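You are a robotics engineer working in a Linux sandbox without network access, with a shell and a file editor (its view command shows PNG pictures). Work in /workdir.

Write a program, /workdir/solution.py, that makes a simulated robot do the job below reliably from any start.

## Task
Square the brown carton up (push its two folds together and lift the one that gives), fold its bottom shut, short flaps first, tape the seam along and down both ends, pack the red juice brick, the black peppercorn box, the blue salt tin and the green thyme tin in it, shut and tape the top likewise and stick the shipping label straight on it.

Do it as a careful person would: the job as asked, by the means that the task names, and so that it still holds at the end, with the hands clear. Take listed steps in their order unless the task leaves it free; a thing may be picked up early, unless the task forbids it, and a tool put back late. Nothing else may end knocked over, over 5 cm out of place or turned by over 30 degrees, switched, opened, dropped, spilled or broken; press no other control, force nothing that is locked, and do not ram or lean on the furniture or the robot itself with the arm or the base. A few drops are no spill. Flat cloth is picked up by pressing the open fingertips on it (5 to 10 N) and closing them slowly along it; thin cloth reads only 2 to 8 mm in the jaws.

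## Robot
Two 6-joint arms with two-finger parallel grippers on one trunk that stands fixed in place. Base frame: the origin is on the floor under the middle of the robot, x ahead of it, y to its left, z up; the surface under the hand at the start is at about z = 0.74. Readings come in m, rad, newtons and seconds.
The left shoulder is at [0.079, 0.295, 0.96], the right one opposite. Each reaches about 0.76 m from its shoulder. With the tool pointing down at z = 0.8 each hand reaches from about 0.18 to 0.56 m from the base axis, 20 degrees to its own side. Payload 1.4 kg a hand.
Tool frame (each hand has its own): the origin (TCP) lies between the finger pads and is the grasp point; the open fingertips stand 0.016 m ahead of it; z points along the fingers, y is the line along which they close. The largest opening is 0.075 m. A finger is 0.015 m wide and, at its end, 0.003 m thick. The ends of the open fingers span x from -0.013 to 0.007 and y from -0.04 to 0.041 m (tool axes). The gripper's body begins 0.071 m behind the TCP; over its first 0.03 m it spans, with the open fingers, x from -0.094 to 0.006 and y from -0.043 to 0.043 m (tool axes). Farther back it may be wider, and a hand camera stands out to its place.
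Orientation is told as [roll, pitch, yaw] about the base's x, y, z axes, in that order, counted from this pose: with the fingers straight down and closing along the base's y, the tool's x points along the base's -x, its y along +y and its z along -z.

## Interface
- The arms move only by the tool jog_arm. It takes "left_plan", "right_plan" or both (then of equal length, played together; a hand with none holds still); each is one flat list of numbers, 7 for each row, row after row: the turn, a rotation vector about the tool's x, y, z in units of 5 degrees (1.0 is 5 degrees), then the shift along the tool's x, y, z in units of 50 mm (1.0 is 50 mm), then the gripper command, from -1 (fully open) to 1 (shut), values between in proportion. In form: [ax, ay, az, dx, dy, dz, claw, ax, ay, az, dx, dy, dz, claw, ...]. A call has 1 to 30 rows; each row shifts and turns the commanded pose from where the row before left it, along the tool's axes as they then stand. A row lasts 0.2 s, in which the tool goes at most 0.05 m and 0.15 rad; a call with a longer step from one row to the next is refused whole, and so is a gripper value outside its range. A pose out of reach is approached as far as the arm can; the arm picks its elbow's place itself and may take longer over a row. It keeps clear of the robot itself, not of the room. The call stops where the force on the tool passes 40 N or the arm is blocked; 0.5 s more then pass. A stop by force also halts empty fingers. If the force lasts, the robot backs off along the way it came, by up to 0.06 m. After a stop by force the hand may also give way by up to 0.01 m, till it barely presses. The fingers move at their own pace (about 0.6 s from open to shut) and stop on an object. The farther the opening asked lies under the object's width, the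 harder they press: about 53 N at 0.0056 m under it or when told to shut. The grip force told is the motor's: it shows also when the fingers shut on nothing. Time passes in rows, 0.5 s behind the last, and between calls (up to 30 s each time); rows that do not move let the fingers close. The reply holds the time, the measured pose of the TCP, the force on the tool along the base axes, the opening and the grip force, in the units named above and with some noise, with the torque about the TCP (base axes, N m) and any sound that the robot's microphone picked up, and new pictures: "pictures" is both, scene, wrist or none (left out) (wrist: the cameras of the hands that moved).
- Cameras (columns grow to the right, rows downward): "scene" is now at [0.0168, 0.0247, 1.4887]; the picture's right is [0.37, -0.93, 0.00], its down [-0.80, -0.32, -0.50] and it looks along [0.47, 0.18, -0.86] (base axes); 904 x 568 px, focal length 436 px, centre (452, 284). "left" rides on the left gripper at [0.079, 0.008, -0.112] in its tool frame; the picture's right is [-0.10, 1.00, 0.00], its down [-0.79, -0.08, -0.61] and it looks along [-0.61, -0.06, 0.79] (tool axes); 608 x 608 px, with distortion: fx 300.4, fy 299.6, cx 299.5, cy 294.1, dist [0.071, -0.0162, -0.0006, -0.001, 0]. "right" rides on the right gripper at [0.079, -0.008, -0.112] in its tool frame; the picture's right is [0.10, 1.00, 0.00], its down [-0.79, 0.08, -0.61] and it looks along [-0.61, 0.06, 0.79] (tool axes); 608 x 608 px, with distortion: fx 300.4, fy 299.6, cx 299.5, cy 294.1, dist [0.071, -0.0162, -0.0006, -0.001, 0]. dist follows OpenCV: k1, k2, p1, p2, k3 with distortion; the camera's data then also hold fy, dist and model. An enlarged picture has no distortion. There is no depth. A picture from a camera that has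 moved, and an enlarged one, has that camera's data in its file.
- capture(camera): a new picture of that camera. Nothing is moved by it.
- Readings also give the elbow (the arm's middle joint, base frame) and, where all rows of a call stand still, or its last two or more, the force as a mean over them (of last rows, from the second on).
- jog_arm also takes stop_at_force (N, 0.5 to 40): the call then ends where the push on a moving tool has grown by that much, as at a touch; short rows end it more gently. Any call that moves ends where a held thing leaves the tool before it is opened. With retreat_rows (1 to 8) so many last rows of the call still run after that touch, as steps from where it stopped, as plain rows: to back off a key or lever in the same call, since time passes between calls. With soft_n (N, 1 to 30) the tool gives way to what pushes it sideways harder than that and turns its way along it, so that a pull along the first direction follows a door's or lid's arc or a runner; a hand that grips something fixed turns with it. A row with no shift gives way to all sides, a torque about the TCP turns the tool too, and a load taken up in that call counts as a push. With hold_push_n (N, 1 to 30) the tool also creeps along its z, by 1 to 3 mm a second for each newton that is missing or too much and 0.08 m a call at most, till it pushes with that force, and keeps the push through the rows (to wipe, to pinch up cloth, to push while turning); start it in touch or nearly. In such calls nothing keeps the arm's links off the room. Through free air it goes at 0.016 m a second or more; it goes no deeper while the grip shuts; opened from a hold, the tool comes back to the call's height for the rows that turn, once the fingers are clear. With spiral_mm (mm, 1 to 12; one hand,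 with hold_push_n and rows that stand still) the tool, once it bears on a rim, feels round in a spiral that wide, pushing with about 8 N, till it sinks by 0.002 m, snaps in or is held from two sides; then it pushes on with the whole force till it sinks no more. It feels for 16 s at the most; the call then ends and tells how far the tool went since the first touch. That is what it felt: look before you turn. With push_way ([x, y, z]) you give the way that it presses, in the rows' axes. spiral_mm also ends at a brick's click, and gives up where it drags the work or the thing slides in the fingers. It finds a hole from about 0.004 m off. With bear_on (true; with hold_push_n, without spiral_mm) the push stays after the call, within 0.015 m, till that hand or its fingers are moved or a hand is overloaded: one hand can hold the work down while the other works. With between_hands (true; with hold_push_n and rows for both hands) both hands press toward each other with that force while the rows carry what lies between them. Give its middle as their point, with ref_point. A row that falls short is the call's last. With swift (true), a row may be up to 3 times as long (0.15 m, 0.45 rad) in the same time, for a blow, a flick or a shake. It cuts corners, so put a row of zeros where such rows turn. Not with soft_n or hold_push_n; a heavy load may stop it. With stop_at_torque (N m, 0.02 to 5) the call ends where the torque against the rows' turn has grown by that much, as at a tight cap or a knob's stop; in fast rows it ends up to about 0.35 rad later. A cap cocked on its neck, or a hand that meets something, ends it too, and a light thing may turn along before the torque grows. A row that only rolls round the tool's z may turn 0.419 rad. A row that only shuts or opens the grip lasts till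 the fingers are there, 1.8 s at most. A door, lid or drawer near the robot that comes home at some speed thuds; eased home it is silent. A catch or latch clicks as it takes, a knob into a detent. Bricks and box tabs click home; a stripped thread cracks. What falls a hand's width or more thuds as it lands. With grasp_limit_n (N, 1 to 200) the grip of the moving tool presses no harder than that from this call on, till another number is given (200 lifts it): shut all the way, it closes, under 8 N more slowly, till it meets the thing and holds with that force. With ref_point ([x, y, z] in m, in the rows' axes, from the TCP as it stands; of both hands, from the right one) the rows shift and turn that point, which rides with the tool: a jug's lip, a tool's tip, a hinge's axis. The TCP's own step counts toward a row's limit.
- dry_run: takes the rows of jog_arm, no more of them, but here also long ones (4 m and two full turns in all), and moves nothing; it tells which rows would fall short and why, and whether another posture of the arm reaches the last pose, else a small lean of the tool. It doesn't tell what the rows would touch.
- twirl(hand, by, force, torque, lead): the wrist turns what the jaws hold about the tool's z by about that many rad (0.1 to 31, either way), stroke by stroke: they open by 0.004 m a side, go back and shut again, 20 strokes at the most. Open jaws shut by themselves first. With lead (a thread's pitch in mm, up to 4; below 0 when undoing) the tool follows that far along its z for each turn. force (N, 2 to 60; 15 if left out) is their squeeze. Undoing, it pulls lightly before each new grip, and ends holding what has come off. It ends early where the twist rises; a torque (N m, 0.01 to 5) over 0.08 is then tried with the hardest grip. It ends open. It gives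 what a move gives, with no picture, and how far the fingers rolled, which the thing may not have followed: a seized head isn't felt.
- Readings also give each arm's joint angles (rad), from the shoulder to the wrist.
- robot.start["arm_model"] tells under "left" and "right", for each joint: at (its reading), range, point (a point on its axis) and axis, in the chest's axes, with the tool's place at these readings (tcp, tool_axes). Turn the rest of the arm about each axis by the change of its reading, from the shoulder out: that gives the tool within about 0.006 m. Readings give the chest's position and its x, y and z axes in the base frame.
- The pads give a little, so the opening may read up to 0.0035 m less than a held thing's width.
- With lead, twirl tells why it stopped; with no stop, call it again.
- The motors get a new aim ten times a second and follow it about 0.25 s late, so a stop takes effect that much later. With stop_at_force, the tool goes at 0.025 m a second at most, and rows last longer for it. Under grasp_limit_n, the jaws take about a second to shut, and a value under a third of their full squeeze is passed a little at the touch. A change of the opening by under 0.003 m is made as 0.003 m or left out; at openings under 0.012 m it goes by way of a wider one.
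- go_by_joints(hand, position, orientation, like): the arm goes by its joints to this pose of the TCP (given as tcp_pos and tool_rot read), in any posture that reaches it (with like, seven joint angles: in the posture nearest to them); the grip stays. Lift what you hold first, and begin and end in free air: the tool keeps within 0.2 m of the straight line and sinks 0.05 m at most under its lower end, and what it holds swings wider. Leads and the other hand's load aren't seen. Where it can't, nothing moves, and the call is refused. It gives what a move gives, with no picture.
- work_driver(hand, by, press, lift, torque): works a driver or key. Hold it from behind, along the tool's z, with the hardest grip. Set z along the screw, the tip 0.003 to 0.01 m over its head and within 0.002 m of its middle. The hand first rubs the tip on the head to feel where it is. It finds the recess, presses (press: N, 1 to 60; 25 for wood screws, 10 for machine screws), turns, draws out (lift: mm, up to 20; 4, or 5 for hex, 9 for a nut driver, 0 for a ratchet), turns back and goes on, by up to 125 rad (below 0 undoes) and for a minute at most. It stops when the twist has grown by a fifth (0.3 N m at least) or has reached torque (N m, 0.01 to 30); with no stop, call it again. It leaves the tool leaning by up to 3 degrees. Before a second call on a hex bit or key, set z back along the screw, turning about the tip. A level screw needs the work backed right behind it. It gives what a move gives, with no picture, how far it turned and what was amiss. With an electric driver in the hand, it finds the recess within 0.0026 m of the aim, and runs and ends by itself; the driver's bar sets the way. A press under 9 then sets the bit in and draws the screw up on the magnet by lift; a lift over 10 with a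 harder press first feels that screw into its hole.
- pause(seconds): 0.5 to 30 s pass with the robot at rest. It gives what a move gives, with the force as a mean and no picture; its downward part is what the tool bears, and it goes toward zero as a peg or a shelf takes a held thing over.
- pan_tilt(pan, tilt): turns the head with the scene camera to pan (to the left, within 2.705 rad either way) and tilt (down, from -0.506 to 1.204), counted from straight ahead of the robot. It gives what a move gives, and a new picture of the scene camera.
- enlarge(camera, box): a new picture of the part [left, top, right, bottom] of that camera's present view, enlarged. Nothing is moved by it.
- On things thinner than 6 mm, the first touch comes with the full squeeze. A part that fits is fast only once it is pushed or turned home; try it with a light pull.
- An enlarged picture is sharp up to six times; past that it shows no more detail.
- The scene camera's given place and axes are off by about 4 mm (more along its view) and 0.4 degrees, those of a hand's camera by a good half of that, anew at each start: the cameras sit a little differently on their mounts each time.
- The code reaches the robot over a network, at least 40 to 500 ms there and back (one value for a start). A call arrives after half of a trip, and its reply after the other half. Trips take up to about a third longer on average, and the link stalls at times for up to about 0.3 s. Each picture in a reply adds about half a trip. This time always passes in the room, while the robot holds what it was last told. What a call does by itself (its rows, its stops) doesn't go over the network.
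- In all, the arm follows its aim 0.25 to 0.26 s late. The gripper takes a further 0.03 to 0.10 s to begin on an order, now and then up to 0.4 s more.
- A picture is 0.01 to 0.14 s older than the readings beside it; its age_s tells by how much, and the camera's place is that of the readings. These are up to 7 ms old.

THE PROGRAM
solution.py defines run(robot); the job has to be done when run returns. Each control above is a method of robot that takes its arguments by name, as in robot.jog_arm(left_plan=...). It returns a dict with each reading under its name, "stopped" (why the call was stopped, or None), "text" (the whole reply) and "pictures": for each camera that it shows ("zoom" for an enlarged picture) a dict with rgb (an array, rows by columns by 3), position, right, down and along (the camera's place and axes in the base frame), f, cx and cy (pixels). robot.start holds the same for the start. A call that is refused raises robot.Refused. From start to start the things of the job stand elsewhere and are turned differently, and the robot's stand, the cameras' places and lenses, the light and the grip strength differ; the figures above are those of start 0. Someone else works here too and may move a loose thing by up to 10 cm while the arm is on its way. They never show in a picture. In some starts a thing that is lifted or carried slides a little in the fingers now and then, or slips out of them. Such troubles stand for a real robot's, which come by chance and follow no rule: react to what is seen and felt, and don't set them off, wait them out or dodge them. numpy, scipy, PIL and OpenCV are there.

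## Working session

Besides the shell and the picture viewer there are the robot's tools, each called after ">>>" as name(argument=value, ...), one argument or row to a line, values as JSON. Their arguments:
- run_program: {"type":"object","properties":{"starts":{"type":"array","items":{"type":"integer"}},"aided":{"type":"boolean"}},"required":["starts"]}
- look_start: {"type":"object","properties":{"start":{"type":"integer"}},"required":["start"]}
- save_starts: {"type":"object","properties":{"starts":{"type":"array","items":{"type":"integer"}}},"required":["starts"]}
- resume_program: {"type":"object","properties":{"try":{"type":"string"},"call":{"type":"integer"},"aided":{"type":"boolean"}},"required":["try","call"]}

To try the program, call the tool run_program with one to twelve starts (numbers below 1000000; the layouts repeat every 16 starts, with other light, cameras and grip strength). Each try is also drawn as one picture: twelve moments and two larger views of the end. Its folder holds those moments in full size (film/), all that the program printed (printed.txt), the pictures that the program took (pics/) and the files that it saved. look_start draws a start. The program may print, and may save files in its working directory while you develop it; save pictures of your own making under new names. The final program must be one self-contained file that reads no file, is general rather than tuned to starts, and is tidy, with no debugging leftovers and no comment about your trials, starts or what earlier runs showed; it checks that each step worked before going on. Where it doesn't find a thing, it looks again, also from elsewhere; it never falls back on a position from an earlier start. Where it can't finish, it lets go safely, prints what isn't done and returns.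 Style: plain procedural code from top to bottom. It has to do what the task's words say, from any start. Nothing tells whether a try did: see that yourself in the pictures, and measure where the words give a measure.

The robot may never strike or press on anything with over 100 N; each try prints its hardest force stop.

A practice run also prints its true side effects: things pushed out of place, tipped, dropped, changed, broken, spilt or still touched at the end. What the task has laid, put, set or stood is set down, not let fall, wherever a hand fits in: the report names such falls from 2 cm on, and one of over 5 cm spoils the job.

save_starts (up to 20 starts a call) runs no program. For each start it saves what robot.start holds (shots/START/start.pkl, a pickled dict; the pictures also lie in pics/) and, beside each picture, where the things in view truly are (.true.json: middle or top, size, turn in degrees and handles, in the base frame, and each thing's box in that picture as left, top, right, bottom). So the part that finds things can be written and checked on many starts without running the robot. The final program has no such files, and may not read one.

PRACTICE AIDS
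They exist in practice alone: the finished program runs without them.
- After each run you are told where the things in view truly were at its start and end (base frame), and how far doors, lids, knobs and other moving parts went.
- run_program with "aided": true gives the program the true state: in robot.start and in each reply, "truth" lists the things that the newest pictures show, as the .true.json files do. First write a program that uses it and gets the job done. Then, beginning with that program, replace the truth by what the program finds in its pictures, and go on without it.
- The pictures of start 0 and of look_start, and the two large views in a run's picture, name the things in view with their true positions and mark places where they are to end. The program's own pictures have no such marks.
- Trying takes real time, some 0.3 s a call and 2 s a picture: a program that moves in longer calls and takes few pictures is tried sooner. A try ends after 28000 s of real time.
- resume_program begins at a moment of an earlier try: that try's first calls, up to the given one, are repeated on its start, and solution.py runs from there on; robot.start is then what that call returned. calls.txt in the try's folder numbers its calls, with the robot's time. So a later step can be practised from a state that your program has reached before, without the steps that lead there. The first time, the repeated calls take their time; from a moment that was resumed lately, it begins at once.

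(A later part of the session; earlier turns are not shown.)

```bash
cd /workdir && cat src/d_square.py
```

```text
# ---- measuring the carton; its frame K is in its middle, with x toward the left wall and z toward the top
def carton_state(): return S['K'], S['skew'], S['flaps']
def set_carton(K, skew, flaps):
    S.update(K=K, skew=skew, flaps=np.array(flaps, float)); S['things']['carton'] = panels(*carton_state())
def stages(states):
    """The carton's boards, each with a frame for every one of these states."""
    return [(np.array([b[0] for b in same]), same[0][1]) for same in zip(*[panels(*state) for state in states])]
def resting(K, skew, flaps):
    """The carton's frame, moved up or down till its lowest corner is on the table."""
    return shifted(K, (TABLE - min(at(T, CORNERS * half)[:, 2].min() for T, half in panels(K, skew, flaps))) * Z)
def sheet():
    """The frame of the lying carton's front wall."""
    K = S['K']
    return place(*at(K, V(np.cos(S['skew']), -np.sin(S['skew']), 0) * WIDTH / 2)[:2], heading(K[:3, 2]))
def fit_carton(pic, K, skew, flaps, give_skew, give_flaps, reaches=(48, 32, 16, 8, 5)):
    """The carton's state near this one that best fits the picture, and the share of its outline that does."""
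    def state(x):
        a, T = skew + x[3], slid(K, x)
        if abs(K[2, 1]) > 0.7: T[2, 3] = TABLE + BOARD + np.sin(a) * WIDTH / 2
        return T, a, flaps + x[4:].reshape(2, 4)
    give_skew = 0.01 if S['taped'].any() else give_skew
    spread = np.r_[0.02, 0.02, 10 * D, give_skew * D, np.where(S['taped'][:, None], 0.01, give_flaps * np.ones((2, 4))).ravel() * D]
    fits = [fit_outline([pic], 'brown', lambda x: solids(panels(*state(x))), V(0, 0, 0, s * give_skew * D, *[0] * 8), spread, reaches, part=0.6) for s in (0, -1, 1)[:1 + 2 * (give_skew > 2)]]
    x, share = max(fits, key=lambda f: f[1]); x[4:] *= (spread[4:] > 3.5 * D) | (np.abs(x[4:]) > 6 * D)
    return state(x), share
RIM = np.array([(x, 1, 0, 1, 0, 0) for x in np.linspace(-0.9, 0.9, 20)] + [(x, y, 0, 0, 1, 0) for x in (-1, 1) for y in np.linspace(-0.5, 0.9, 7)])
def rim_shows(pic, boards, k):
    """How well the free rim of one board lies on steps in brightness, where the other boards don't hide it."""
    T, half = boards[k]; P = at(T, RIM[:, :3] * half); uv = pixel(pic, P); normal = unit(pixel(pic, P + 0.001 * RIM[:, 3:] @ T[:3, :3].T) - uv)[:, ::-1] * (1, -1)
    rays = P[:, None] + unit(pic['T'][:3, 3] - P)[:, None] * np.arange(0.005, 0.2, 0.004)[:, None]
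    free = np.min([box_gap(b, rays).min(1) for b in boards[:k] + boards[k + 1:]], 0) > 0.0005
    (_, one, clear), (_, two, _) = [edges(pic, tone(pic, 'bright'), uv, way * normal, 8) for way in (1, -1)]
    return np.mean(free * clear * (np.minimum(np.maximum(one, two) / 0.3, 1) - 0.4))
def short_flaps(pic, K, skew, flaps):
    """The flaps with the upper short ones put right, as these hardly show in the outline: the near one by its rim, and folded ones by the long flaps on them."""
    end = upper_end(K); near = ends(K)[0]; long = flaps[end, [0, 2]].max() / D
    angle = max(V(-56, -50, -44, -4, 0, 4, 40, 46, 52) * D, key=lambda a: rim_shows(pic, panels(K, skew, turned(flaps, end, {near: a})), 4 + 4 * end + near))
    if long < 20 and abs(angle - flaps[end, near]) > 25 * D: flaps = turned(flaps, end, {near: angle})
    return turned(flaps, end, {i: np.interp(long, (4, 8, 30, 45, 90), (48, 62, 82, 87, 90)) * D for i in (1, 3) if flaps[end, i] > 25 * D})
def carton_picture(K, half):
    """A close-up of the carton, with what else looks brown hidden: the floor, the walls, the tape roll and the red brick."""
    pic = close_up(K[:3, 3], half); behind = solids([(S['at']['table'] @ offset(0, -0.2, 0), TOP[1] + 0.2 * Y), S['things']['leaflet'][0]])
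    pic['hidden'] |= 1 - paint(pic, behind) | paint(pic, [body for name in ('gun', 'red juice brick') for body in solids(S['things'].get(name, [])[:1])])
    return pic
def carton_shows(guesses, skew, flaps):
    """Fit the carton's place, its skew and its flaps to a close-up, these within about so many degrees of one of the guesses; gives whether it fits."""
    pic = carton_picture(S['K'], 0.22)
    fits = [fit_carton(pic, *guess, skew, flaps) for guess in guesses]; state, share = fits[np.argmax([f[1] - 0.01 * k for k, f in enumerate(fits)])]
    P('  shares', np.round([f[1] for f in fits], 2))  # dev
    wide = carton_picture(S['K'], 0.4) if share < 0.7 else None
    for K, *shape in guesses if share < 0.7 else []:
        bodies = solids(panels(np.eye(4), *shape))
        K = max((refine([wide], 'brown', bodies, slid(K, x), 0.035) for x in itertools.product(V(0, -0.07, 0.07), V(0, -0.07, 0.07), V(0, -25, 25) * D)), key=lambda f: f[1])[0]
        pic = carton_picture(K, 0.22); state, share = max((state, share), fit_carton(pic, K, *shape, skew, flaps), key=lambda f: f[1])
    for i in (0, 2, 1, 3) * 2:
        K, a, f = state; end = int(K[2, 2] > 0.7)
        if share > 0.74 or S['taped'][end]: break
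        fits = [fit_carton(pic, K, a, turned(f, end, {i: angle * D}), 1, 4, (10, 5)) for angle in range(-60, 91 if i % 2 else 46, 15)]
        state, share = max([(state, share), *[fit for fit in fits if fit[1] > share + 0.02]], key=lambda fit: fit[1] + 0.3 * rim_shows(pic, panels(*fit[0]), 4 + 4 * end + i))
    if share > 0.55: set_carton(*state[:2], short_flaps(pic, *state) if abs(state[0][2, 2]) > 0.7 else state[2])
    report('measured %.2f' % share, pic)  # dev
    return share > 0.55
def measure(skew=1, flaps=1):
    """Look at the carton, also with the head turned if need be, and then at the loose things."""
    park(); guesses = [carton_state()] + S.pop('before', [])
    for turn in (0, 0.35, -0.35):
        if turn: turn_head(heading(S['K'][:3, 3]) + turn, 1.1)
        if carton_shows(guesses, skew + 10 * abs(turn), flaps + 20 * abs(turn)): break
    else: raise Failed('the carton cannot be made out')
    if turn: turn_head(S['pan'])
    watch()
    return True
def let_go():
    """Take the force off the empty hands, open them a little, and draw them back the way that has most room."""
    hands = [hand for hand in HANDS if S['held'][hand] is None]
    for hand in S['adrift']: attempt(settle, hand, joints(hand))
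    for hand in hands: attempt(play, {hand: [joints(hand)]}, 0.1, {hand: max(S['width'][hand], min(opening(hand) + 0.012, 0.075))}, grasp_limit_n=200)
    for hand in hands:
        T = pose(hand)
        if gap(hand, joints(hand), skip=['arm']) > 0.04: continue
        options = ways(lambda back, up: [shifted(T, d * unit(up * Z - back * T[:3, 2])) for d in (0.03, 0.06)], (1, 0.3), (0, 0.5, 1))
        way, rating = pick(hand, np.eye(4), options, 0.005)
        if rating > -100: attempt(go, hand, *way)
    for hand in HANDS:
        if S['taken'][hand]: attempt(put_back, hand)
def attempt(step, *arguments, **named):
    """Do a step; gives what kept it from its end, if anything did."""
    try: step(*arguments, **named)
    except Failed as error:
        P('TROUBLE', error)  # dev
        return str(error)
def persist(step, done, tries=3, strict=False):
    """Do a step till the check after it holds."""
    for _ in range(tries):
        P('STEP', step.__name__, S['n'], round(S['last']['t']))  # dev
        before = carton_state(); trouble = attempt(step); S['before'] = [before]
        if trouble: let_go()
        good = done(); S.pop('before', None)
        if good and not (trouble and strict): return
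    raise Failed(trouble or 'the check after it failed')
def best(*rated):
    """The ways among these that all can be gone."""
    if min(r[1] for r in rated) < S.pop('least', -0.7): raise Failed('the hands cannot reach that')
    return rated
# ---- squaring the carton up
def sheet_room(C):
    """The room round the flat carton in this frame, which has to stay on the table."""
    return min(clearance([(C @ SHEET[0], SHEET[1])]), inside(at(C, SHEET[0][:3, 3])) - 0.05)
def sheet_path(C, goal):
    """Frames on the flat carton's way to a goal: straight, or with its turn made at a spot that has room for it."""
    a, b = C @ SHEET[0], goal @ SHEET[0]; need = min(sheet_room(C), 0.012) - 0.002
    def path(spot):
        stops = [a, b] if spot is None else [a, frame(a[:3, :3], spot), frame(b[:3, :3], spot), b]
        count = lambda u, v: int(max(norm(u[:3, 3] - v[:3, 3]) / 0.02, norm(logm(u[:3, :3].T @ v[:3, :3])) / 0.1)) + 2
        return [C] + [between(u, v, t) @ inv(SHEET[0]) for u, v in zip(stops, stops[1:]) for t in np.linspace(0, 1, count(u, v))[1:]]
    spots = spread_over(a, V(0.24, 0.24), 0.03); prices = norm(spots - a[:3, 3]) + norm(spots - b[:3, 3])
    spot, rating = search(lambda p: (1 + (sheet_room(T) - need) / 0.01 for T in path(p)[::-1]), [None, *spots], np.r_[0, prices])
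    return path(spot), rating
def dragging_ways(path):
    """For each hand, the best way for its open fingertips to ride on the flat carton through these frames."""
    frames = np.array([path[0], *path, path[-1]]); heights = [0.05] + [0.011] * len(path) + [0.05]; other = None
    spots = [V(x, y, 0) for x in (-0.09, 0, 0.09) for y in (0.065, -0.03, -0.12, -0.21)]; left = lambda p: at(path[len(path) // 2], p)[1]
    for hand in ('right', 'left'):
        spots = sorted(spots, key=left, reverse=hand == 'left'); turn = -heading(frames[len(path) // 2][:3, 0]) / D
        options = ways(lambda p, lean, toward: [tool(lean, turn + toward, 180, *p[:2], z) for z in heights], spots[:6], (0, 14), (40,) if hand == 'right' else (-40,))
        W, rating = pick(hand, frames, options, 0.015, width=0.05, touch=['table'], skip=['carton'] + ['arm'] * (other is None), other=other)
        other = ik(hand, W[::2])[0]
        yield W, rating
def drag(path):
    """Drag the flat carton along this path under both hands' fingertips, as far as they can follow it."""
    count, rating = search(lambda n: (r for _, r in dragging_ways(path[:n])), range(len(path), 1, -1), np.linspace(0, 1, len(path) - 1))
    riders = {hand: W for hand, (W, rating) in zip(('right', 'left'), best(*dragging_ways(path[:count])))}
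    for hand, W in riders.items(): travel(hand, W[0], 0.05)
    for hand, W in riders.items(): servo(hand, shifted(W[1], 0.012 * Z))
    play({hand: bear(hand, W[1], -6 * Z) for hand, W in riders.items()}, 0.05)
    play({hand: bear(hand, W[2:-1], -6 * Z + 2.5 * unit(np.diff(W[1:-1, :3, 3], axis=0) + 1e-6)) for hand, W in riders.items()}, 0.05)
    loc(path[count - 1], 'dragged')  # dev
    play({hand: bear(hand, W[-2:]) for hand, W in riders.items()}, 0.08)
    set_carton(lying(path[count - 1], S['skew']), S['skew'], S['flaps'])
def pinch(half, side, slant, along, flip):
    """A pose in a flap's frame with the jaws near its corner, slanted from along the hinge toward the hinge."""
    z = V(-side * np.cos(slant * D), -np.sin(slant * D), 0)
    return frame(axes(z, np.cross(z, Z) * flip), V(side * (half - 0.018 - along), FLAP / 2 - 0.018, 0) + 0.012 * z)
def feel_flap(hand):
    if not 0.001 < opening(hand) < 0.006: raise Failed('the flap is not in the hand')
def grab_flap(hand): jaws(hand, 0); feel_flap(hand)
def turned(flaps, end, angles):
    flaps = flaps.copy()
    for i, a in angles.items(): flaps[end, i] = a
    return flaps
def raised(C, skew, angle=88):
    """The lying carton's state with these degrees of skew, and the back bottom flap raised by so many."""
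    return lying(C, skew * D), skew * D, turned(S['flaps'], 0, {2: -angle * D})
def back_flap(*state): return panels(*raised(*state))[6][0]
def flap_edge(angle): return V(0.003 - HEIGHT / 2 - FLAP * np.cos(angle * D), -0.2, 0.006 + FLAP * np.sin(angle * D))
def from_below(R, p): return frame(R, p + np.sign(R[2, 1]) * R[:, 1] * 0.02)
def opening_ways(C):
    """The right hand's way under the back flap and over with it, and the left hand's onto the back wall, onto the front flap, and to the left fold."""
    flaps = [back_flap(np.eye(4), *state) for state in ((2, 42), (2, 65), (2,), (30,), (60,), (85,), (105,), (120,), (135,), (88, 45))]
    def way(flip, toward, slant, lean):
        R = aim_axes(lean * D, toward * D, (toward + 90 * flip) * D); grip = pinch(0, -1, slant, 0.032, flip) @ offset(0, 0, -0.002)
        return [from_below(R, p) for p in (V(-0.145, -0.2, 0.04), V(-0.145, -0.2, 0), flap_edge(42))] + [F @ grip for F in flaps] + [flaps[-1] @ grip @ offset(0, 0, -0.045)]
    W, rating = pick('right', C, ways(way, (1, -1), (0, 12, -12, 24), (90, 78, 102, 66, 114, 126), (48, 54)), 0.015, width=0.04, touch=['table'], skip=['arm', 'carton']); Q = ik('right', W)[0]
    yield W, rating
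    presses = ways(lambda y, lean, toward, camera: [tool(lean, toward, camera, -0.015, y, z) for z in (0.05, 0.011)], (-0.1, -0.085, -0.07), (12, 20, 26), (-60, -30, -90), (180, 135, -135, 90, -90))
    yield pick('left', C, presses, 0.02, width=0.04, touch=['table'], skip=['carton'], other=[*Q[:4], ik('right', shifted(W[2], C[:3, :3] @ V(0.02, 0.005, 0.02)))[0]])
    pins = ways(lambda x, y, lean, toward, camera: [tool(lean, toward, camera, x, y, 0.004) @ offset(0, 0, -back) for back in (0.09, 0, 0, 0, 0, 0, 0, 0.09)], (-0.098, -0.108), (-0.07, -0.064), (48, 54, 42), (0, -12, -24, 12), (90, -90))
    yield pick('left', C, pins, 0.008, width=0, touch=['table', 'carton'], other=Q[5:10], carton=stages([raised(C, skew) for skew in (2, 2, 15, 30, 45, 75, 102, 58)]))
    stops = ways(lambda lean, toward, camera, x: [tool(lean, toward, camera, x, 0.114 + y, z) for y, z in ((0.03, 0.07), (0, 0), (0.05, 0.08))], (45, 50, 40), (-90, -75, -60, -45), (-90, -120, 180), (-0.03, 0, -0.06))
    yield pick('left', C, stops, 0.008, width=0, touch=['table', 'carton'], other=Q[7:10], carton=stages([raised(C, skew) for skew in (58, 102, 102)]))
def opening_rating(C):
    yield min(sheet_room(C), inside(at(C, [(-0.14, -0.2, 0), (-0.11, -0.07, 0), (-0.06, 0.115, 0)]))) / 0.015
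    yield from (clearance(panels(*raised(C, skew))) / 0.015 for skew in (135, 90))
    yield from (r for _, r in opening_ways(C))
def opening_spots():
    """The frames that the flat carton may be opened in, and their prices."""
    C = sheet(); spots = [C] + [place(*p) for p in itertools.product(np.arange(0.42, 0.57, 0.02), np.arange(-0.13, 0.13, 0.025), np.arange(-32, 33, 8) * D)]
    return spots, np.array([0] + [0.3 + 0.5 * norm((T - C)[:3, 3]) + 0.1 * norm(T[:3, 0] - C[:3, 0]) + 2 * abs(T[0, 3] - 0.485) for T in spots[1:]])
def flap_is_up(): return S['flaps'][0, 2] < -30 * D
def place_sheet():
    """Bring the lying carton to where both hands can work on it."""
    goal, rating = make_room(opening_rating, *opening_spots())
    P('  opening spot', np.round(goal[:2, 3], 3), round(heading(goal[:3, 0]) / D), round(rating, 2))  # dev
    for moves in range(4):
        if min(opening_rating(sheet())) > min(rating, 0.8) - 0.3 - 0.2 * moves: return
        if S['skew'] > 12 * D or flap_is_up(): move_carton(lying(goal, S['skew']), 0)
        else: drag(sheet_path(sheet(), goal)[0])
        measure()
def raise_flap(C, above, low, grip, up, down):
    """Hold the flat carton down, lift the back flap by its edge, and pinch it; gives the frame in which the carton then lies."""
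    travel('left', up, 0.04); servo('left', shifted(down, 0.012 * Z)); push('left', down, -14 * Z); anchor = tip('left')
    def slip(): return (tip('left') - anchor) * V(1, 1, 0)
    def spot(*p): return from_below(low[:3, :3], at(C, *p) + slip())
    travel('right', above, 0.04); servo('right', shifted(low, 0.012 * Z)); push('right', low, -3 * Z, 0.04); floor = tip('right')[2] - low[2, 3]
    go('right', shifted(low, 0.012 * Z))
    for x in (-0.14, -0.13, -0.12):
        servo('right', spot(x, -0.2, floor + 0.003), speed=0.03, limit=5)
        loc(C, 'slide %.4f' % floor)  # dev
    flat = S['flaps'][0, 2] > -6 * D; push('right', pose('right'), 3.5 * flat * C[:3, 0] - 1.5 * Z)
    error = (C[:3, :3].T @ (tip('right') - spot(flap_edge(0))[:3, 3]) + V(0.003, 0, 0.003)) * V(flat, 0, 1)
    loc(C, 'edge'); P('  error', np.round(error, 4))  # dev
    for angle in (8, 18, 30, 42, 30):
        servo('right', spot(flap_edge(angle) + error + min(angle, 18) * 0.0002 * X), limit=10)
        loc(C, 'flap')  # dev
    moved = slip() + C[:3, 0] * error[0]; servo('right', shifted(grip, moved), limit=6); grab_flap('right')
    C = shifted(C, moved); set_carton(*raised(C, 2, 42)); lift_off('left', shifted(down, slip()))
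    return C
def lead(C, grip, skew, force, way):
    """Take the pinched back wall to this skew with this force, and with more of it along this way while it lags."""
    T = back_flap(C, skew) @ grip; A = C[:3, :3]
    for more in (0, 2, 4, 6, 8):
        push('right', T, A @ (force + more * way), 0.08); feel_flap('right')
        loc(C, 'lead %d %d' % (skew, more))  # dev
        if dot(T[:3, 3] - tip('right'), A @ along_arc(skew)) < 0.01: return
    raise Failed('the walls do not give')
def along_arc(skew): return V(0, np.sin(skew * D), np.cos(skew * D))
def lift_wall(C, grip, skew, near, pin):
    """Pin the front flap on the table, and lift the back wall, so that the walls part; gives the frame in which the carton then lies."""
    travel('left', near, 0); go('left', shifted(pin, 0.012 * Z)); servo('left', shifted(pin, 0.008 * Z), limit=5); push('left', pin, -16 * Z); anchor = tip('left')
    loc(C, 'pinned')  # dev
    for angle in [a for a in (15, 30, 45, 60, 75, 90, 102) if a > skew]:
        play({'left': bear('left', pin, -16 * Z - 4 * np.sin(angle * D) * C[:3, 1]), 'right': bear('right', back_flap(C, angle - 8) @ grip, 4 * C[:3, :3] @ along_arc(angle))}, 0.08)
        lead(shifted(C, (tip('left') - anchor) * V(1, 1, 0)), grip, angle, 5 * along_arc(angle), along_arc(angle))
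    moved = (tip('left') - anchor) * V(1, 1, 0); C = shifted(C, moved); pin = shifted(pin, moved)
    play({'left': bear('left', [pin] * 3, -14 * Z), 'right': bear('right', [back_flap(C, angle) @ grip for angle in (88, 73, 58)])}, 0.08); set_carton(*raised(C, 58))
    loc(C, 'back')  # dev
    push('left', pin, 0 * Z); go('left', shifted(pin, 0.01 * Z), shifted(near, moved))
    return C
def push_folds(C, grip, above, stop, away):
    """Push the upper fold toward the lower one, against the left hand, and press it on over so far that the walls spring back to square."""
    A = C[:3, :3]; travel('left', above, 0); servo('left', shifted(stop, 0.015 * Z)); push('left', stop, A @ V(0, -1, -5)); C = shifted(C, 0.006 * A[:, 1])
    for angle, force in ((72, 4), (88, 6), (102, 8)):
        way = unit(0.085 * Y - (back_flap(np.eye(4), angle) @ grip)[:3, 3] * V(0, 1, 1)); push('left', stop, A @ V(0, -0.5 * force, -5)); lead(C, grip, angle, force * way, way)
    play({'left': bear('left', stop, -A[:, 1]), 'right': bear('right', back_flap(C, 106) @ grip, A @ V(0, 2.2, -12))}, 0.08); go('left', shifted(stop, A @ V(0, 0.015, 0.015)), away)
    set_carton(*raised(C, 106)); park('left')
    for angle in (116, 126): lead(C, grip, angle, V(0, 1, -9), -Z)
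    attempt(lead, C, grip, 133, V(0, 1, -9), -Z); feel_flap('right'); call('pause', seconds=25)
    play({'right': bear('right', [back_flap(C, angle) @ grip for angle in (126, 109, 92)], np.outer((-5, -3, -2), Z))}, 0.08)
    push('right', [back_flap(C, 90, angle) @ grip for angle in (66, 45)], -2 * Z); jaws('right', 0.03); go('right', back_flap(C, 90, 45) @ grip @ offset(0, 0, -0.045))
    set_carton(*raised(C, 92, 45))
def open_carton():
    """Pinch the back flap and turn it upright; lift the back wall by it, and push the two folds together."""
    place_sheet(); C = start = sheet(); skew = S['skew'] / D; W, presses, pins, stops = [way for way, _ in best(*opening_ways(C))]; grip = inv(back_flap(C, 2, 42)) @ W[3]
    if flap_is_up():
        T = back_flap(C, skew, 42) @ grip; pinch_flap('right', T @ offset(0, 0, -0.045), T, 0.055)
    else: C = raise_flap(C, *W[:2], W[3], *presses); travel('left', shifted(pins[0], 0.1 * C[:3, 1] + 0.05 * Z), 0)
    loc(C, 'pinched')  # dev
    for angle in (58, 74, 88):
        T = back_flap(C, skew, angle) @ grip; push('right', T, -6 * Z, point=at(inv(T), at(C, 0, -0.2 + WIDTH * (1 - np.cos(skew * D)), 0)))
        loc(C, 'turn')  # dev
    feel_flap('right'); C = shifted(C, (tip('right') - T[:3, 3]) * V(1, 1, 0)); set_carton(*raised(C, skew))
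    if skew < 50: C = lift_wall(C, grip, skew, *(C @ inv(start) @ pins[:2]))
    push_folds(C, grip, *(C @ inv(start) @ stops))
def squared():
    """Whether the carton is about square, whichever state a try has left it in."""
    guesses = [raised(sheet(), *state) for state in ((90, 45), (55, 45), (25, 45), (2, 45), (2, 20), (2, 0))]; set_carton(*min(guesses, key=lambda guess: abs(guess[1] - S['skew']))); S['before'] = guesses
    return measure(10, some_flaps(0, [2], 10)) and 81 * D < S['skew'] < 103 * D
def some_flaps(end, which, degrees): return turned(np.ones((2, 4)), end, {i: degrees if i in which else 3 for i in range(4)})
def square_up():
    measure(); persist(open_carton, squared, 4)
```

```bash
cd /workdir && cat src/a_arm.py
```

```text
import itertools
import re
import cv2
import numpy as np
from scipy.spatial.transform import Rotation
HANDS = ('left', 'right')
OTHER = {'left': 'right', 'right': 'left'}
TABLE = 0.74
D = np.pi / 180
S = {}
class Failed(Exception): pass
def V(*a): return np.array(a, float)
X, Y, Z = np.eye(3)
DOWN = np.diag([-1., 1., -1.])
def norm(v): return np.linalg.norm(v, axis=-1)
def unit(v): return np.asarray(v, float) / norm(v)[..., None]
def expm(w): return cv2.Rodrigues(np.asarray(w, float))[0]
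def logm(R): return Rotation.from_matrix(R).as_rotvec()
def rx(a): return expm(X * a)
def ry(a): return expm(Y * a)
def rz(a): return expm(Z * a)
def wrap(a): return (a + np.pi) % (2 * np.pi) - np.pi
def heading(v): return np.arctan2(v[1], v[0])
def level(a): return V(np.cos(a), np.sin(a), 0)
def axes(z, x):
    z = unit(z); x = unit(np.asarray(x, float) - np.dot(x, z) * z)
    return np.column_stack([x, np.cross(z, x), z])
def frame(R, p):
    T = np.eye(4); T[:3, :3] = R; T[:3, 3] = p
    return T
def inv(T): return frame(T[:3, :3].T, -T[:3, :3].T @ T[:3, 3])
def at(T, *p): return np.asarray(p[0] if len(p) == 1 else p, float) @ T[:3, :3].T + T[:3, 3]
def shifted(T, d): return frame(T[:3, :3], T[:3, 3] + d)
def between(a, b, t): return frame(a[:3, :3] @ expm(logm(a[:3, :3].T @ b[:3, :3]) * t), a[:3, 3] + (b[:3, 3] - a[:3, 3]) * t)
# ---- the arms; a pose is the frame of the fingertips
BASE = {'left': V(0.06, 0.3, 0.96), 'right': V(0.06, -0.3, 0.96)}
UPPER, FORE, FORE_BEND, LINK = 0.264, np.hypot(0.245, 0.06), np.arctan2(0.06, 0.245), 0.074
TCP = V(0, 0, -0.016)
WRIST = V(-0.044, 0, -0.1823)
LOW = V(-2.58, -1.535, 0.035, -1.535, -1.535, -2.059)
HIGH = V(2.58, 2.059, 3.054, 1.535, 1.535, 2.059)
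STIFF = V(80, 80, 80, 10, 10, 10)
SAG = 0.12
S['fix'] = {h: np.zeros(24) for h in HANDS}
def dot(a, b): return np.sum(a * b, -1)
def ideal_joints(hand, T):
    T = np.asarray(T); x, z = T[..., :3, 0], T[..., :3, 2]
    w = T[..., :3, 3] + T[..., :3, :3] @ WRIST - BASE[hand]
    turn = np.arctan2(w[..., 1], w[..., 0])
    out = np.stack([np.cos(turn), np.sin(turn), 0 * turn], -1)
    swing = np.arcsin(np.clip(dot(z, np.cross(Z, out)), -1, 1))
    dip = np.arctan2(-z[..., 2], dot(z, out))
    r, h = dot(w, out) - 0.02 - LINK * np.cos(dip), w[..., 2] + LINK * np.sin(dip)
    d = np.hypot(r, h)
    bend = np.arccos(np.clip((d * d - UPPER ** 2 - FORE ** 2) / (2 * UPPER * FORE), -1, 1))
    shoulder = np.arctan2(r, h) - np.arctan2(FORE * np.sin(bend), UPPER + FORE * np.cos(bend))
    x0 = -np.sin(dip)[..., None] * out - np.cos(dip)[..., None] * Z
    q = np.stack([turn, shoulder, bend + FORE_BEND, wrap(dip + np.pi / 2 - shoulder - bend - FORE_BEND), swing, np.arctan2(dot(np.cross(x0, x), z), dot(x0, x))], -1)
    return q, d
def ideal_links(hand, q):
    q = np.asarray(q, float)[..., None]; c, s = np.cos, np.sin
    out = c(q[..., 0, :]) * X + s(q[..., 0, :]) * Y
    lean = lambda a: s(a) * out + c(a) * Z
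    a = q[..., 1, :] + q[..., 2, :]; b = a + q[..., 3, :]
    shoulder = BASE[hand] + 0.02 * out
    elbow = shoulder + UPPER * lean(q[..., 1, :])
    f = elbow + FORE * lean(a - FORE_BEND); w = f + LINK * lean(b)
    z = lean(b) * c(q[..., 4, :]) + np.cross(Z, out) * s(q[..., 4, :]); x0 = lean(b + np.pi / 2)
    x = x0 * c(q[..., 5, :]) + np.cross(z, x0) * s(q[..., 5, :])
    T = np.zeros(q.shape[:-2] + (4, 4)); T[..., 3, 3] = 1
    T[..., :3, :3] = np.stack([x, np.cross(z, x), z], -1); T[..., :3, 3] = w - T[..., :3, :3] @ WRIST
    balls = [shoulder + (elbow - shoulder) * t for t in (0.5, 0.75, 1)] + [f - t * lean(a) for t in (0.22, 0.16, 0.11, 0.055, 0)] + [w - 0.062 * x0, (w + f) / 2 - 0.03 * x0]
    return T, np.stack(balls, -2)
ARM_RADII = V(0.06, 0.06, 0.05, 0.08, 0.045, 0.042, 0.04, 0.044, 0.04, 0.034)
def nudge(x): return frame(expm(x[:3]), x[3:])
def slack(q, fix):
    """How far the joints truly stand from their readings: a fixed part and the sag under the arm's weight."""
    a = q[..., 1] + q[..., 2]; b = a + q[..., 3]
    wrist = 1.1 * np.sin(b); elbow = wrist + 4.4 * np.sin(a - FORE_BEND)
    load = np.stack([0 * a, elbow + 7.8 * np.sin(q[..., 1]), elbow, wrist, 0.43 * np.cos(b) * np.sin(q[..., 4]), 0 * a], -1)
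    return fix[:6] + (SAG + fix[6:12]) * load / STIFF
def seat(hand, fix): return shifted(nudge(fix[12:18]), BASE[hand] - expm(fix[12:15]) @ BASE[hand])
def links(hand, q, fix=None):
    """True poses for joint readings, and the middles of the balls that cover the arm."""
    fix = S['fix'][hand] if fix is None else fix; q = np.asarray(q, float)
    T, arm = ideal_links(hand, q + slack(q, fix)); B = seat(hand, fix)
    return B @ T, at(B, arm)
def fk(hand, q): return links(hand, q)[0]
def ik(hand, T):
    """Joint readings for true poses, and how far (rad) they keep from the arm's limits."""
    q, d = ideal_joints(hand, inv(seat(hand, S['fix'][hand])) @ np.asarray(T)); q = q - slack(q - slack(q, S['fix'][hand]), S['fix'][hand])
    return q, np.minimum(np.minimum(q - LOW, HIGH - q).min(-1), (UPPER + FORE - d) * 10)
FINGER = np.array([(0.002, 0.001, -0.003, 0.003), (-0.008, 0.001, -0.003, 0.003), (0.001, 0.002, -0.016, 0.004), (-0.014, 0.002, -0.016, 0.004), (0, 0.003, -0.031, 0.005), (-0.022, 0.003, -0.031, 0.005),
                   (-0.002, 0.007, -0.051, 0.008), (-0.02, 0.007, -0.051, 0.008), (-0.038, 0.007, -0.051, 0.008), (-0.058, 0.009, -0.066, 0.01), (-0.006, 0.014, -0.076, 0.014), (-0.04, 0.014, -0.076, 0.014), (-0.078, 0.012, -0.079, 0.013)])
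PALM = np.array([(-0.044, 0, -0.182, 0.033), (-0.044, 0, -0.146, 0.031), (0.085, 0, -0.138, 0.02), (0.055, 0, -0.143, 0.013), (0.033, 0, -0.145, 0.012), (0.01, 0, -0.147, 0.012)]
                + [(x, y, -0.103, 0.017) for x in (-0.078, -0.044, -0.01) for y in (-0.028, 0, 0.028)])
def hand_balls(width, held=None):
    one = FINGER + V(0, width / 2, 0, 0)
    return np.vstack([np.stack([one, one * V(1, -1, 1, 1)], 1).reshape(-1, 4), PALM] + ([] if held is None else [held]))
def balls(hand, q, width=None, fix=None):
    T, arm = links(hand, q, fix)
    b = hand_balls(S['width'][hand] if width is None else width, S['held'][hand])
    return np.concatenate([b[:, :3] @ np.swapaxes(T[..., :3, :3], -1, -2) + T[..., None, :3, 3], arm], -2), np.r_[b[:, 3], ARM_RADII]
def carry(hand, T, b): S['held'][hand] = None if b is None else np.column_stack([at(T, b[:, :3]), b[:, 3]])
def box(T, *size): return T, V(*size) / 2
def box_gap(b, P):
    d = np.abs((P - b[0][..., None, :3, 3]) @ b[0][..., :3, :3]) - b[1]
    return norm(np.maximum(d, 0)) + np.minimum(d.max(-1), 0)
# The robot keeps its arms out of this box, as they stand by their readings.
BODY = box(frame(np.eye(3), (0, 0, 0.8)), 0.318, 0.89, 0.19)
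AS_READ = np.r_[np.zeros(6), np.full(6, -SAG), np.zeros(12)]
def gap(hand, q, width=None, touch=(), skip=(), tips=16, other=None, carton=None):
    """The least room (m) round the arm. The fingertips may touch the things in touch; those in skip don't count."""
    P, r = balls(hand, q, width); least = np.full(P.shape[:-2], 1.0)
    for name, boxes in {**S['things'], **({'carton': carton} if carton else {})}.items():
        if name in skip: continue
        k = tips if name in touch else 0
        for b in boxes: least = np.minimum(least, (box_gap(b, P[..., k:, :]) - r[k:]).min(-1))
    if 'arm' not in skip:
        O, o = balls(OTHER[hand], np.reshape([joints(OTHER[hand]), S['aim'][OTHER[hand]]] if other is None else other, (-1, 6))); O, o = O.reshape(-1, 3), np.tile(o, len(O))
        d2 = dot(P, P)[..., None] + dot(O, O) - 2 * P @ O.T
        least = np.minimum(least, (np.sqrt(np.maximum(d2, 0)) - r[:, None] - o).min((-1, -2)) - 0.005)
    n = len(r) - len(ARM_RADII)
    own = norm(P[..., :n, None, :] - P[..., None, n:n + 3, :]) - r[:n, None] - 0.05; shoulders = norm(P[..., :n, None, :] - np.array(list(BASE.values()))) - r[:n, None] - 0.068
    return np.min([least, own.min((-1, -2)), shoulders.min((-1, -2)), (box_gap(BODY, balls(hand, q, width, AS_READ)[0]) - r).min(-1)], 0)
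def jacobian(hand, q, point=V(0, 0, 0)):
    T = fk(hand, q + 1e-4 * np.vstack([np.zeros(6), np.eye(6)]))
    p = T[:, :3, 3] + T[:, :3, :3] @ point
    return np.hstack([p[1:] - p[0], logm(T[1:, :3, :3] @ T[0, :3, :3].T)]).T / 1e-4
def give(hand, q, force, point=V(0, 0, 0)):
    """How far the soft joints yield while the hand pushes with this force, short of where the robot deems the arm blocked."""
    J = jacobian(hand, q, point)[:3]; yielded = J.T @ force / STIFF
    return yielded * min(1, 0.1 / (norm(J @ yielded) + 1e-9))
def droop(hand, Q):
    """How far the joints yield under what the hand holds."""
    return np.array([give(hand, q, *S['load'][hand]) if S['load'][hand] else 0 * q for q in Q])
def felt(hand, point=V(0, 0, 0)):
    q = joints(hand)
    return np.linalg.lstsq(jacobian(hand, q, point)[:3].T / STIFF[:, None], S['aim'][hand] - q, rcond=None)[0]
# ---- calls
def reading(hand):
    r = S['last']; R = Rotation.from_euler('xyz', r[hand + '_tool_rot']).as_matrix() @ DOWN
    return frame(R, r[hand + '_tcp_pos'] - R @ TCP)
def pose(hand): return fk(hand, joints(hand))
def tip(hand): return pose(hand)[:3, 3]
def joints(hand): return ideal_joints(hand, reading(hand))[0]
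def opening(hand): return S['last'][hand + '_opening']
def begin(robot):
    S.update(robot=robot, last=robot.start, n=0, heard='', adrift=set(), held={h: None for h in HANDS}, load={h: None for h in HANDS}, taken={h: None for h in HANDS}, rng=np.random.default_rng(0), head=np.zeros(6), at={}, kind={}, taped=np.zeros(2, bool))
    S['mount'] = {h: inv(reading(h)) @ camera_frame(robot.start['pictures'][h]) for h in HANDS if h in robot.start['pictures']}; S['size'] = 904, 568
    S['aim'], S['sent'] = [{h: joints(h) for h in HANDS} for _ in range(2)]
    S['width'] = {h: min(opening(h), 0.075) for h in HANDS}
    S['things'] = {'table': [box(frame(np.eye(3), (0.5, 0, TABLE - 0.1)), 3, 3, 0.2)], 'plate': [box(frame(np.eye(3), (0, 0, 0.87)), 0.314, 0.82, 0.05)],
                   'mast': [box(frame(np.eye(3), (-0.04, 0, 1.25)), 0.08, 0.08, 0.7)]}
def call(name, **kw):
    S['n'] += 1  # dev
    try: r = getattr(S['robot'], name)(**kw)
    except S['robot'].Refused as error: raise Failed('the robot refuses: %s' % error)
    if 'left_tcp_pos' in r: S['last'] = r
    S['heard'] += ' '.join(re.findall('heard:(.*)', r['text']))
    truth()  # dev
    return r
def note(hand, sent): S['sent'][hand] = sent; S['aim'][hand] = sent - droop(hand, [sent - droop(hand, [sent])[0]])[0]
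def play(ways, speed=0.24, widths=None, rest=0, **kw):
    """Send the arms' aims through lists of joint angles of equal length."""
    S['width'].update(widths or {})
    ways = {h: np.vstack([S['sent'][h], np.clip(w + droop(h, w), LOW + V(0, 0, 0.4, 0, 0, 0) + 0.02, HIGH - 0.02)]) for h, w in ways.items()}
    n = len(next(iter(ways.values()))); fine = np.linspace(0, n - 1, 8 * n - 7)
    along = lambda w, t: np.stack([np.interp(t, np.arange(n), c) for c in w.T], -1)
    cost = np.full(len(fine) - 1, 1e-6)
    for h, w in ways.items():
        Q = along(w, fine); T = fk(h, Q)
        turn = norm(logm(np.swapaxes(T[:-1, :3, :3], 1, 2) @ T[1:, :3, :3]))
        cost = np.max([cost, norm(np.diff(T[:, :3, 3] + T[:, :3, :3] @ TCP, axis=0)) / 0.2 / speed, turn / min(0.14, speed * 1.2), np.abs(np.diff(Q, axis=0)).max(1) / 0.2], 0)
    total = np.r_[0, np.cumsum(cost)]
    times = np.r_[np.interp(np.linspace(0, total[-1], int(np.ceil(total[-1] * 1.03)) + 1), total, fine), [n - 1] * rest]
    ways = {h: along(w, times) for h, w in ways.items()}
    for i in range(0, len(times) - 1, 30):
        plans = {}
        for h, w in ways.items():
            T = ideal_links(h, w[i:i + 31])[0] @ frame(np.eye(3), TCP); step = np.linalg.inv(T[:-1]) @ T[1:]
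            claw = np.full(len(step), np.clip(1 - S['width'][h] / 0.0375, -1, 1))
            plans[h + '_plan'] = np.column_stack([logm(step[:, :3, :3]) / (5 * D), step[:, :3, 3] / 0.05, claw]).ravel().tolist()
        r = call('jog_arm', **plans, **kw)
        for h, w in ways.items(): note(h, w[i:i + 31][-1])
        extra = [l for l in r['text'].split('\n') if not l.startswith(('t:', 'left_', 'right_', 'chest', 'head', 'stops so far', 'left joints', 'right joints'))]  # dev
        P('#%d t=%.1f' % (S['n'], r['t']), ' | '.join('%s p=%s F=%s o=%.4f' % (h[0], tip(h), np.round(felt(h), 1), opening(h)) for h in ways), *extra)  # dev
        if r['stopped'] or 'out of reach' in r['text']:
            P('!!', r['stopped'], *[(np.round(w[i], 2), np.round(w[min(i + int(re.search(r'row (\d+)', r['stopped'] or r['text'])[1]), len(w) - 1)], 2), np.round(joints(h), 2), r[h + '_joint angles']) for h, w in ways.items() if r['stopped']])  # dev
            bearing = {h: [S['aim'][h]] for h in HANDS if h not in ways and norm(felt(h)) > 3}
            row = min(i + int(re.search(r'row (\d+)', r['stopped'] or r['text'])[1]), len(times) - 1)
            for h in HANDS if r['stopped'] else ways: note(h, joints(h) if r['stopped'] else ways[h][row]); S['adrift'].add(h)
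            P('   ft', *[S['last'][h + '_ft_force'] for h in HANDS])  # dev
            if 'left the tool' in r['text'] and all(S['held'][h] is None for h in ways):
                if bearing: play(bearing)
                return play({h: w[row:] for h, w in ways.items()}, speed, **kw)
            short = re.search(r'short by ([\d.]+) m and ([\d.]+) rad', r['text'])
            if r['stopped'] or not short or float(short[1]) > 0.01 or float(short[2]) > 0.15: raise Failed(r['stopped'] or 'out of reach')
            return play({h: w[row + 1:] for h, w in ways.items()}, speed, **kw) if row + 1 < len(times) else r
    return r
def line(hand, poses, start=None, step=0.012):
    """Joint angles along straight lines through the poses."""
    way, a = [], fk(hand, S['aim'][hand]) if start is None else start
    for b in poses:
        n = int(max(norm(b[:3, 3] - a[:3, 3]) / step, norm(logm(a[:3, :3].T @ b[:3, :3])) / 0.08)) + 1
        way += [between(a, b, (k + 1) / n) for k in range(n)]; a = b
    q, m = ik(hand, way)
    if m.min() < 0: P('UNREACHABLE', hand, q[m.argmin()], m.min())  # dev
    return q
def go(hand, *poses, speed=0.1, width=None, **kw):
    return play({hand: line(hand, poses)}, speed, None if width is None else {hand: width}, **kw)
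def jaws(hand, width, **kw): return play({hand: [S['aim'][hand]]}, widths={hand: width}, **kw)
def bear(hand, T, force=0 * Z, point=0 * Z):
    """The aims with which the hand stands at these poses while it pushes with these forces."""
    q = ik(hand, np.reshape(T, (-1, 4, 4)))[0]
    return [a + give(hand, a, f, point) for a, f in zip(q, np.broadcast_to(force, (len(q), 3)))]
def push(hand, T, force, speed=0.06, point=0 * Z, **kw): return play({hand: bear(hand, T, force, point)}, speed, **kw)
def servo(hand, T, times=2, speed=0.06, limit=15):
    """Go to a pose, making up for what the joints lag, with no more than this force."""
    goal = ik(hand, T)[0]; off = S['aim'][hand] - joints(hand)
    for i in range(times):
        if i: off = S['aim'][hand] - goal + 0.9 * (goal - joints(hand))
        force = norm(np.linalg.lstsq(jacobian(hand, goal)[:3].T / STIFF[:, None], off, rcond=None)[0])
        play({hand: [goal + off * min(1, limit / (force + 1e-9))]}, speed)
def route(hand, a, b, room=0.025, **kw):
    """A free way through joint space from a to b; near its ends it may be as tight as they are."""
    ends = gap(hand, np.array([a, b]), **kw); rng = S['rng']
    def free(u, v):
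        Q = np.linspace(u, v, int(np.abs(u - v).max() / 0.04) + 2)
        need = np.minimum(room, np.minimum(ends[0] - 0.002 + 0.05 * norm(Q - a), ends[1] - 0.002 + 0.05 * norm(Q - b)))
        return (gap(hand, Q, **kw) >= need).all()
    if free(a, b): return [b]
    trees = [[(a, None)], [(b, None)]]
    def trace(node): return [] if node is None else trace(node[1]) + [node[0]]
    for k in range(1200):
        one, two = trees[k % 2], trees[1 - k % 2]
        goal = np.clip(a + (b - a) * rng.random() + rng.normal(size=6) * rng.choice([0.2, 0.5, 1.0]) + V(0, -0.2, 0, 0, 0, 0), LOW + V(0.1, 0.8, 0.7, 0.1, 0.3, 0.1), HIGH - V(0.1, 0.1, 0.3, 0.1, 0.3, 0.1))
        near = min(one, key=lambda n: norm(n[0] - goal)); q = near[0] + (goal - near[0]) * min(1, 0.5 / norm(goal - near[0]))
        if not free(near[0], q): continue
        one.append((q, near)); meet = min(two, key=lambda n: norm(n[0] - q))
        if free(q, meet[0]):
            way = trace(one[-1]) + trace(meet)[::-1]; way = way[::-1] if k % 2 else way
            for _ in range(30):
                way = [p for u, v in zip(way, way[1:]) for p in ([u, (u + v) / 2] if len(way) < 6 else [u])] + [b]
                i, j = sorted(rng.choice(len(way), 2, replace=False))
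                if j > i + 1 and free(way[i], way[j]): way = way[:i + 1] + way[j:]
            return way[1:]
    if room > 0.005: return route(hand, a, b, room / 2.5, **kw)
    P('TROUBLE route', np.round(a, 2), np.round(b, 2), ends, why(hand, fk(hand, np.array([a, b])), 0.02, **kw), [f.name for f in __import__('traceback').extract_stack()[-5:-2]])  # dev
    raise Failed('no free way for the %s hand' % hand)
def travel(hand, goal, width=None, speed=0.24, **kw):
    q = ik(hand, goal)[0] if np.ndim(goal) == 2 else goal
    wide = max(S['width'][hand], width or 0) if width is None or norm(q - S['aim'][hand]) < 0.8 else width
    play({hand: route(hand, S['aim'][hand], q, width=wide, **kw)}, speed, None if width is None else {hand: width})
    if hand in S['adrift']: settle(hand, S['sent'][hand]); S['adrift'].remove(hand)
def settle(hand, q):
    """Tell the robot outright where the hand is to stand, as rows only say how it moves."""
    T = ideal_links(hand, q)[0]; turn = Rotation.from_matrix(T[:3, :3] @ DOWN).as_euler('xyz')
    call('go_by_joints', hand=hand, position=at(T, TCP).tolist(), orientation=turn.tolist(), like=list(S['last'][hand + '_joint angles'])); note(hand, q)
    P('sync', hand, np.round(felt(hand), 1), S['last']['t'], S['last']['text'][:150])  # dev
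def ways(make, *ranges):
    """The lists of poses that make gives for all settings, and a small price for those that come later in their ranges."""
    index = list(itertools.product(*[range(len(r)) for r in ranges]))
    WHICH.append([[r[i] for r, i in zip(ranges, k)] for k in index])  # dev
    return np.array([make(*[r[i] for r, i in zip(ranges, k)]) for k in index]), np.sum(index, 1) * 3e-4, WHICH[-1]
def pick(hand, T, options, enough=0.02, **kw):
    """The best of these ways, laid into the frame T, and its room and reach as a share of enough."""
    poses = T @ options[0]; q, m = ik(hand, poses)
    score = np.minimum(m.min(1) * 0.1, (1.5 - np.abs(np.diff(q, axis=1)).max((1, 2), initial=0)) * 0.1); ok = score > 0
    if ok.any(): score[ok] = np.minimum(score[ok], gap(hand, q[ok], **kw).min(1))
    score = np.minimum(score, enough) - ~ok; k = (score - options[1]).argmax()
    if not S.get('quiet'): P('  chose', hand, options[2][k], round(score[k], 4), why(hand, poses[k], enough, **kw))  # dev
    return poses[k], score[k] / enough
def aim_axes(lean, toward, camera):
    """Fingers tilted by lean from straight down toward a heading, with the camera on the side of another heading."""
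    return expm(level(toward - np.pi / 2) * lean) @ rz(camera + np.pi) @ DOWN
def tool(lean, toward, camera, *p):
    """A pose with the fingers tilted from straight down toward a heading, and the camera so far round from that heading, in degrees."""
    return frame(aim_axes(lean * D, toward * D, (toward + camera) * D), p[0] if len(p) == 1 else p)
def place(x, y, turn): return frame(rz(turn), V(x, y, TABLE))
CORNERS = np.array(list(itertools.product((-1, 1), repeat=3)), float)
GRID = np.array(list(itertools.product(np.linspace(-1, 1, 7), np.linspace(-1, 1, 5), [0])))
def clearance(boxes, own='carton'):
    """The least room between these boards and the other things."""
    P = np.vstack([at(T, GRID * half) for T, half in boxes])
    others = [b for name, group in S['things'].items() if name != own for b in group[name == 'table':]]
    O = np.vstack([at(T, CORNERS * half) for T, half in others])
    return min([box_gap(b, P).min() for b in others] + [box_gap(b, O).min() for b in boxes])
def inside(P):
    """How far these points keep from the table's edges."""
    return (TOP[1][:2] - np.abs(at(inv(S['at']['table']), P)[..., :2])).min()
def search(rate, choices, prices):
    """The choice with the best rating less its price; a rating is 1 at most."""
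    best = -np.inf, None
    quiet = S.get('quiet'); S['quiet'] = True  # dev
    for k in np.argsort(prices):
        if 1 - prices[k] <= best[0]: break
        worst = 1
        for r in rate(choices[k]):
            worst = min(worst, r)
            if worst - prices[k] <= best[0]: break
        else: best = worst - prices[k], choices[k], worst
    S['quiet'] = quiet  # dev
    if not quiet: P('  search', np.round(best[2], 2), 'price %.2f' % (best[2] - best[0]))  # dev
    return best[1:]
```

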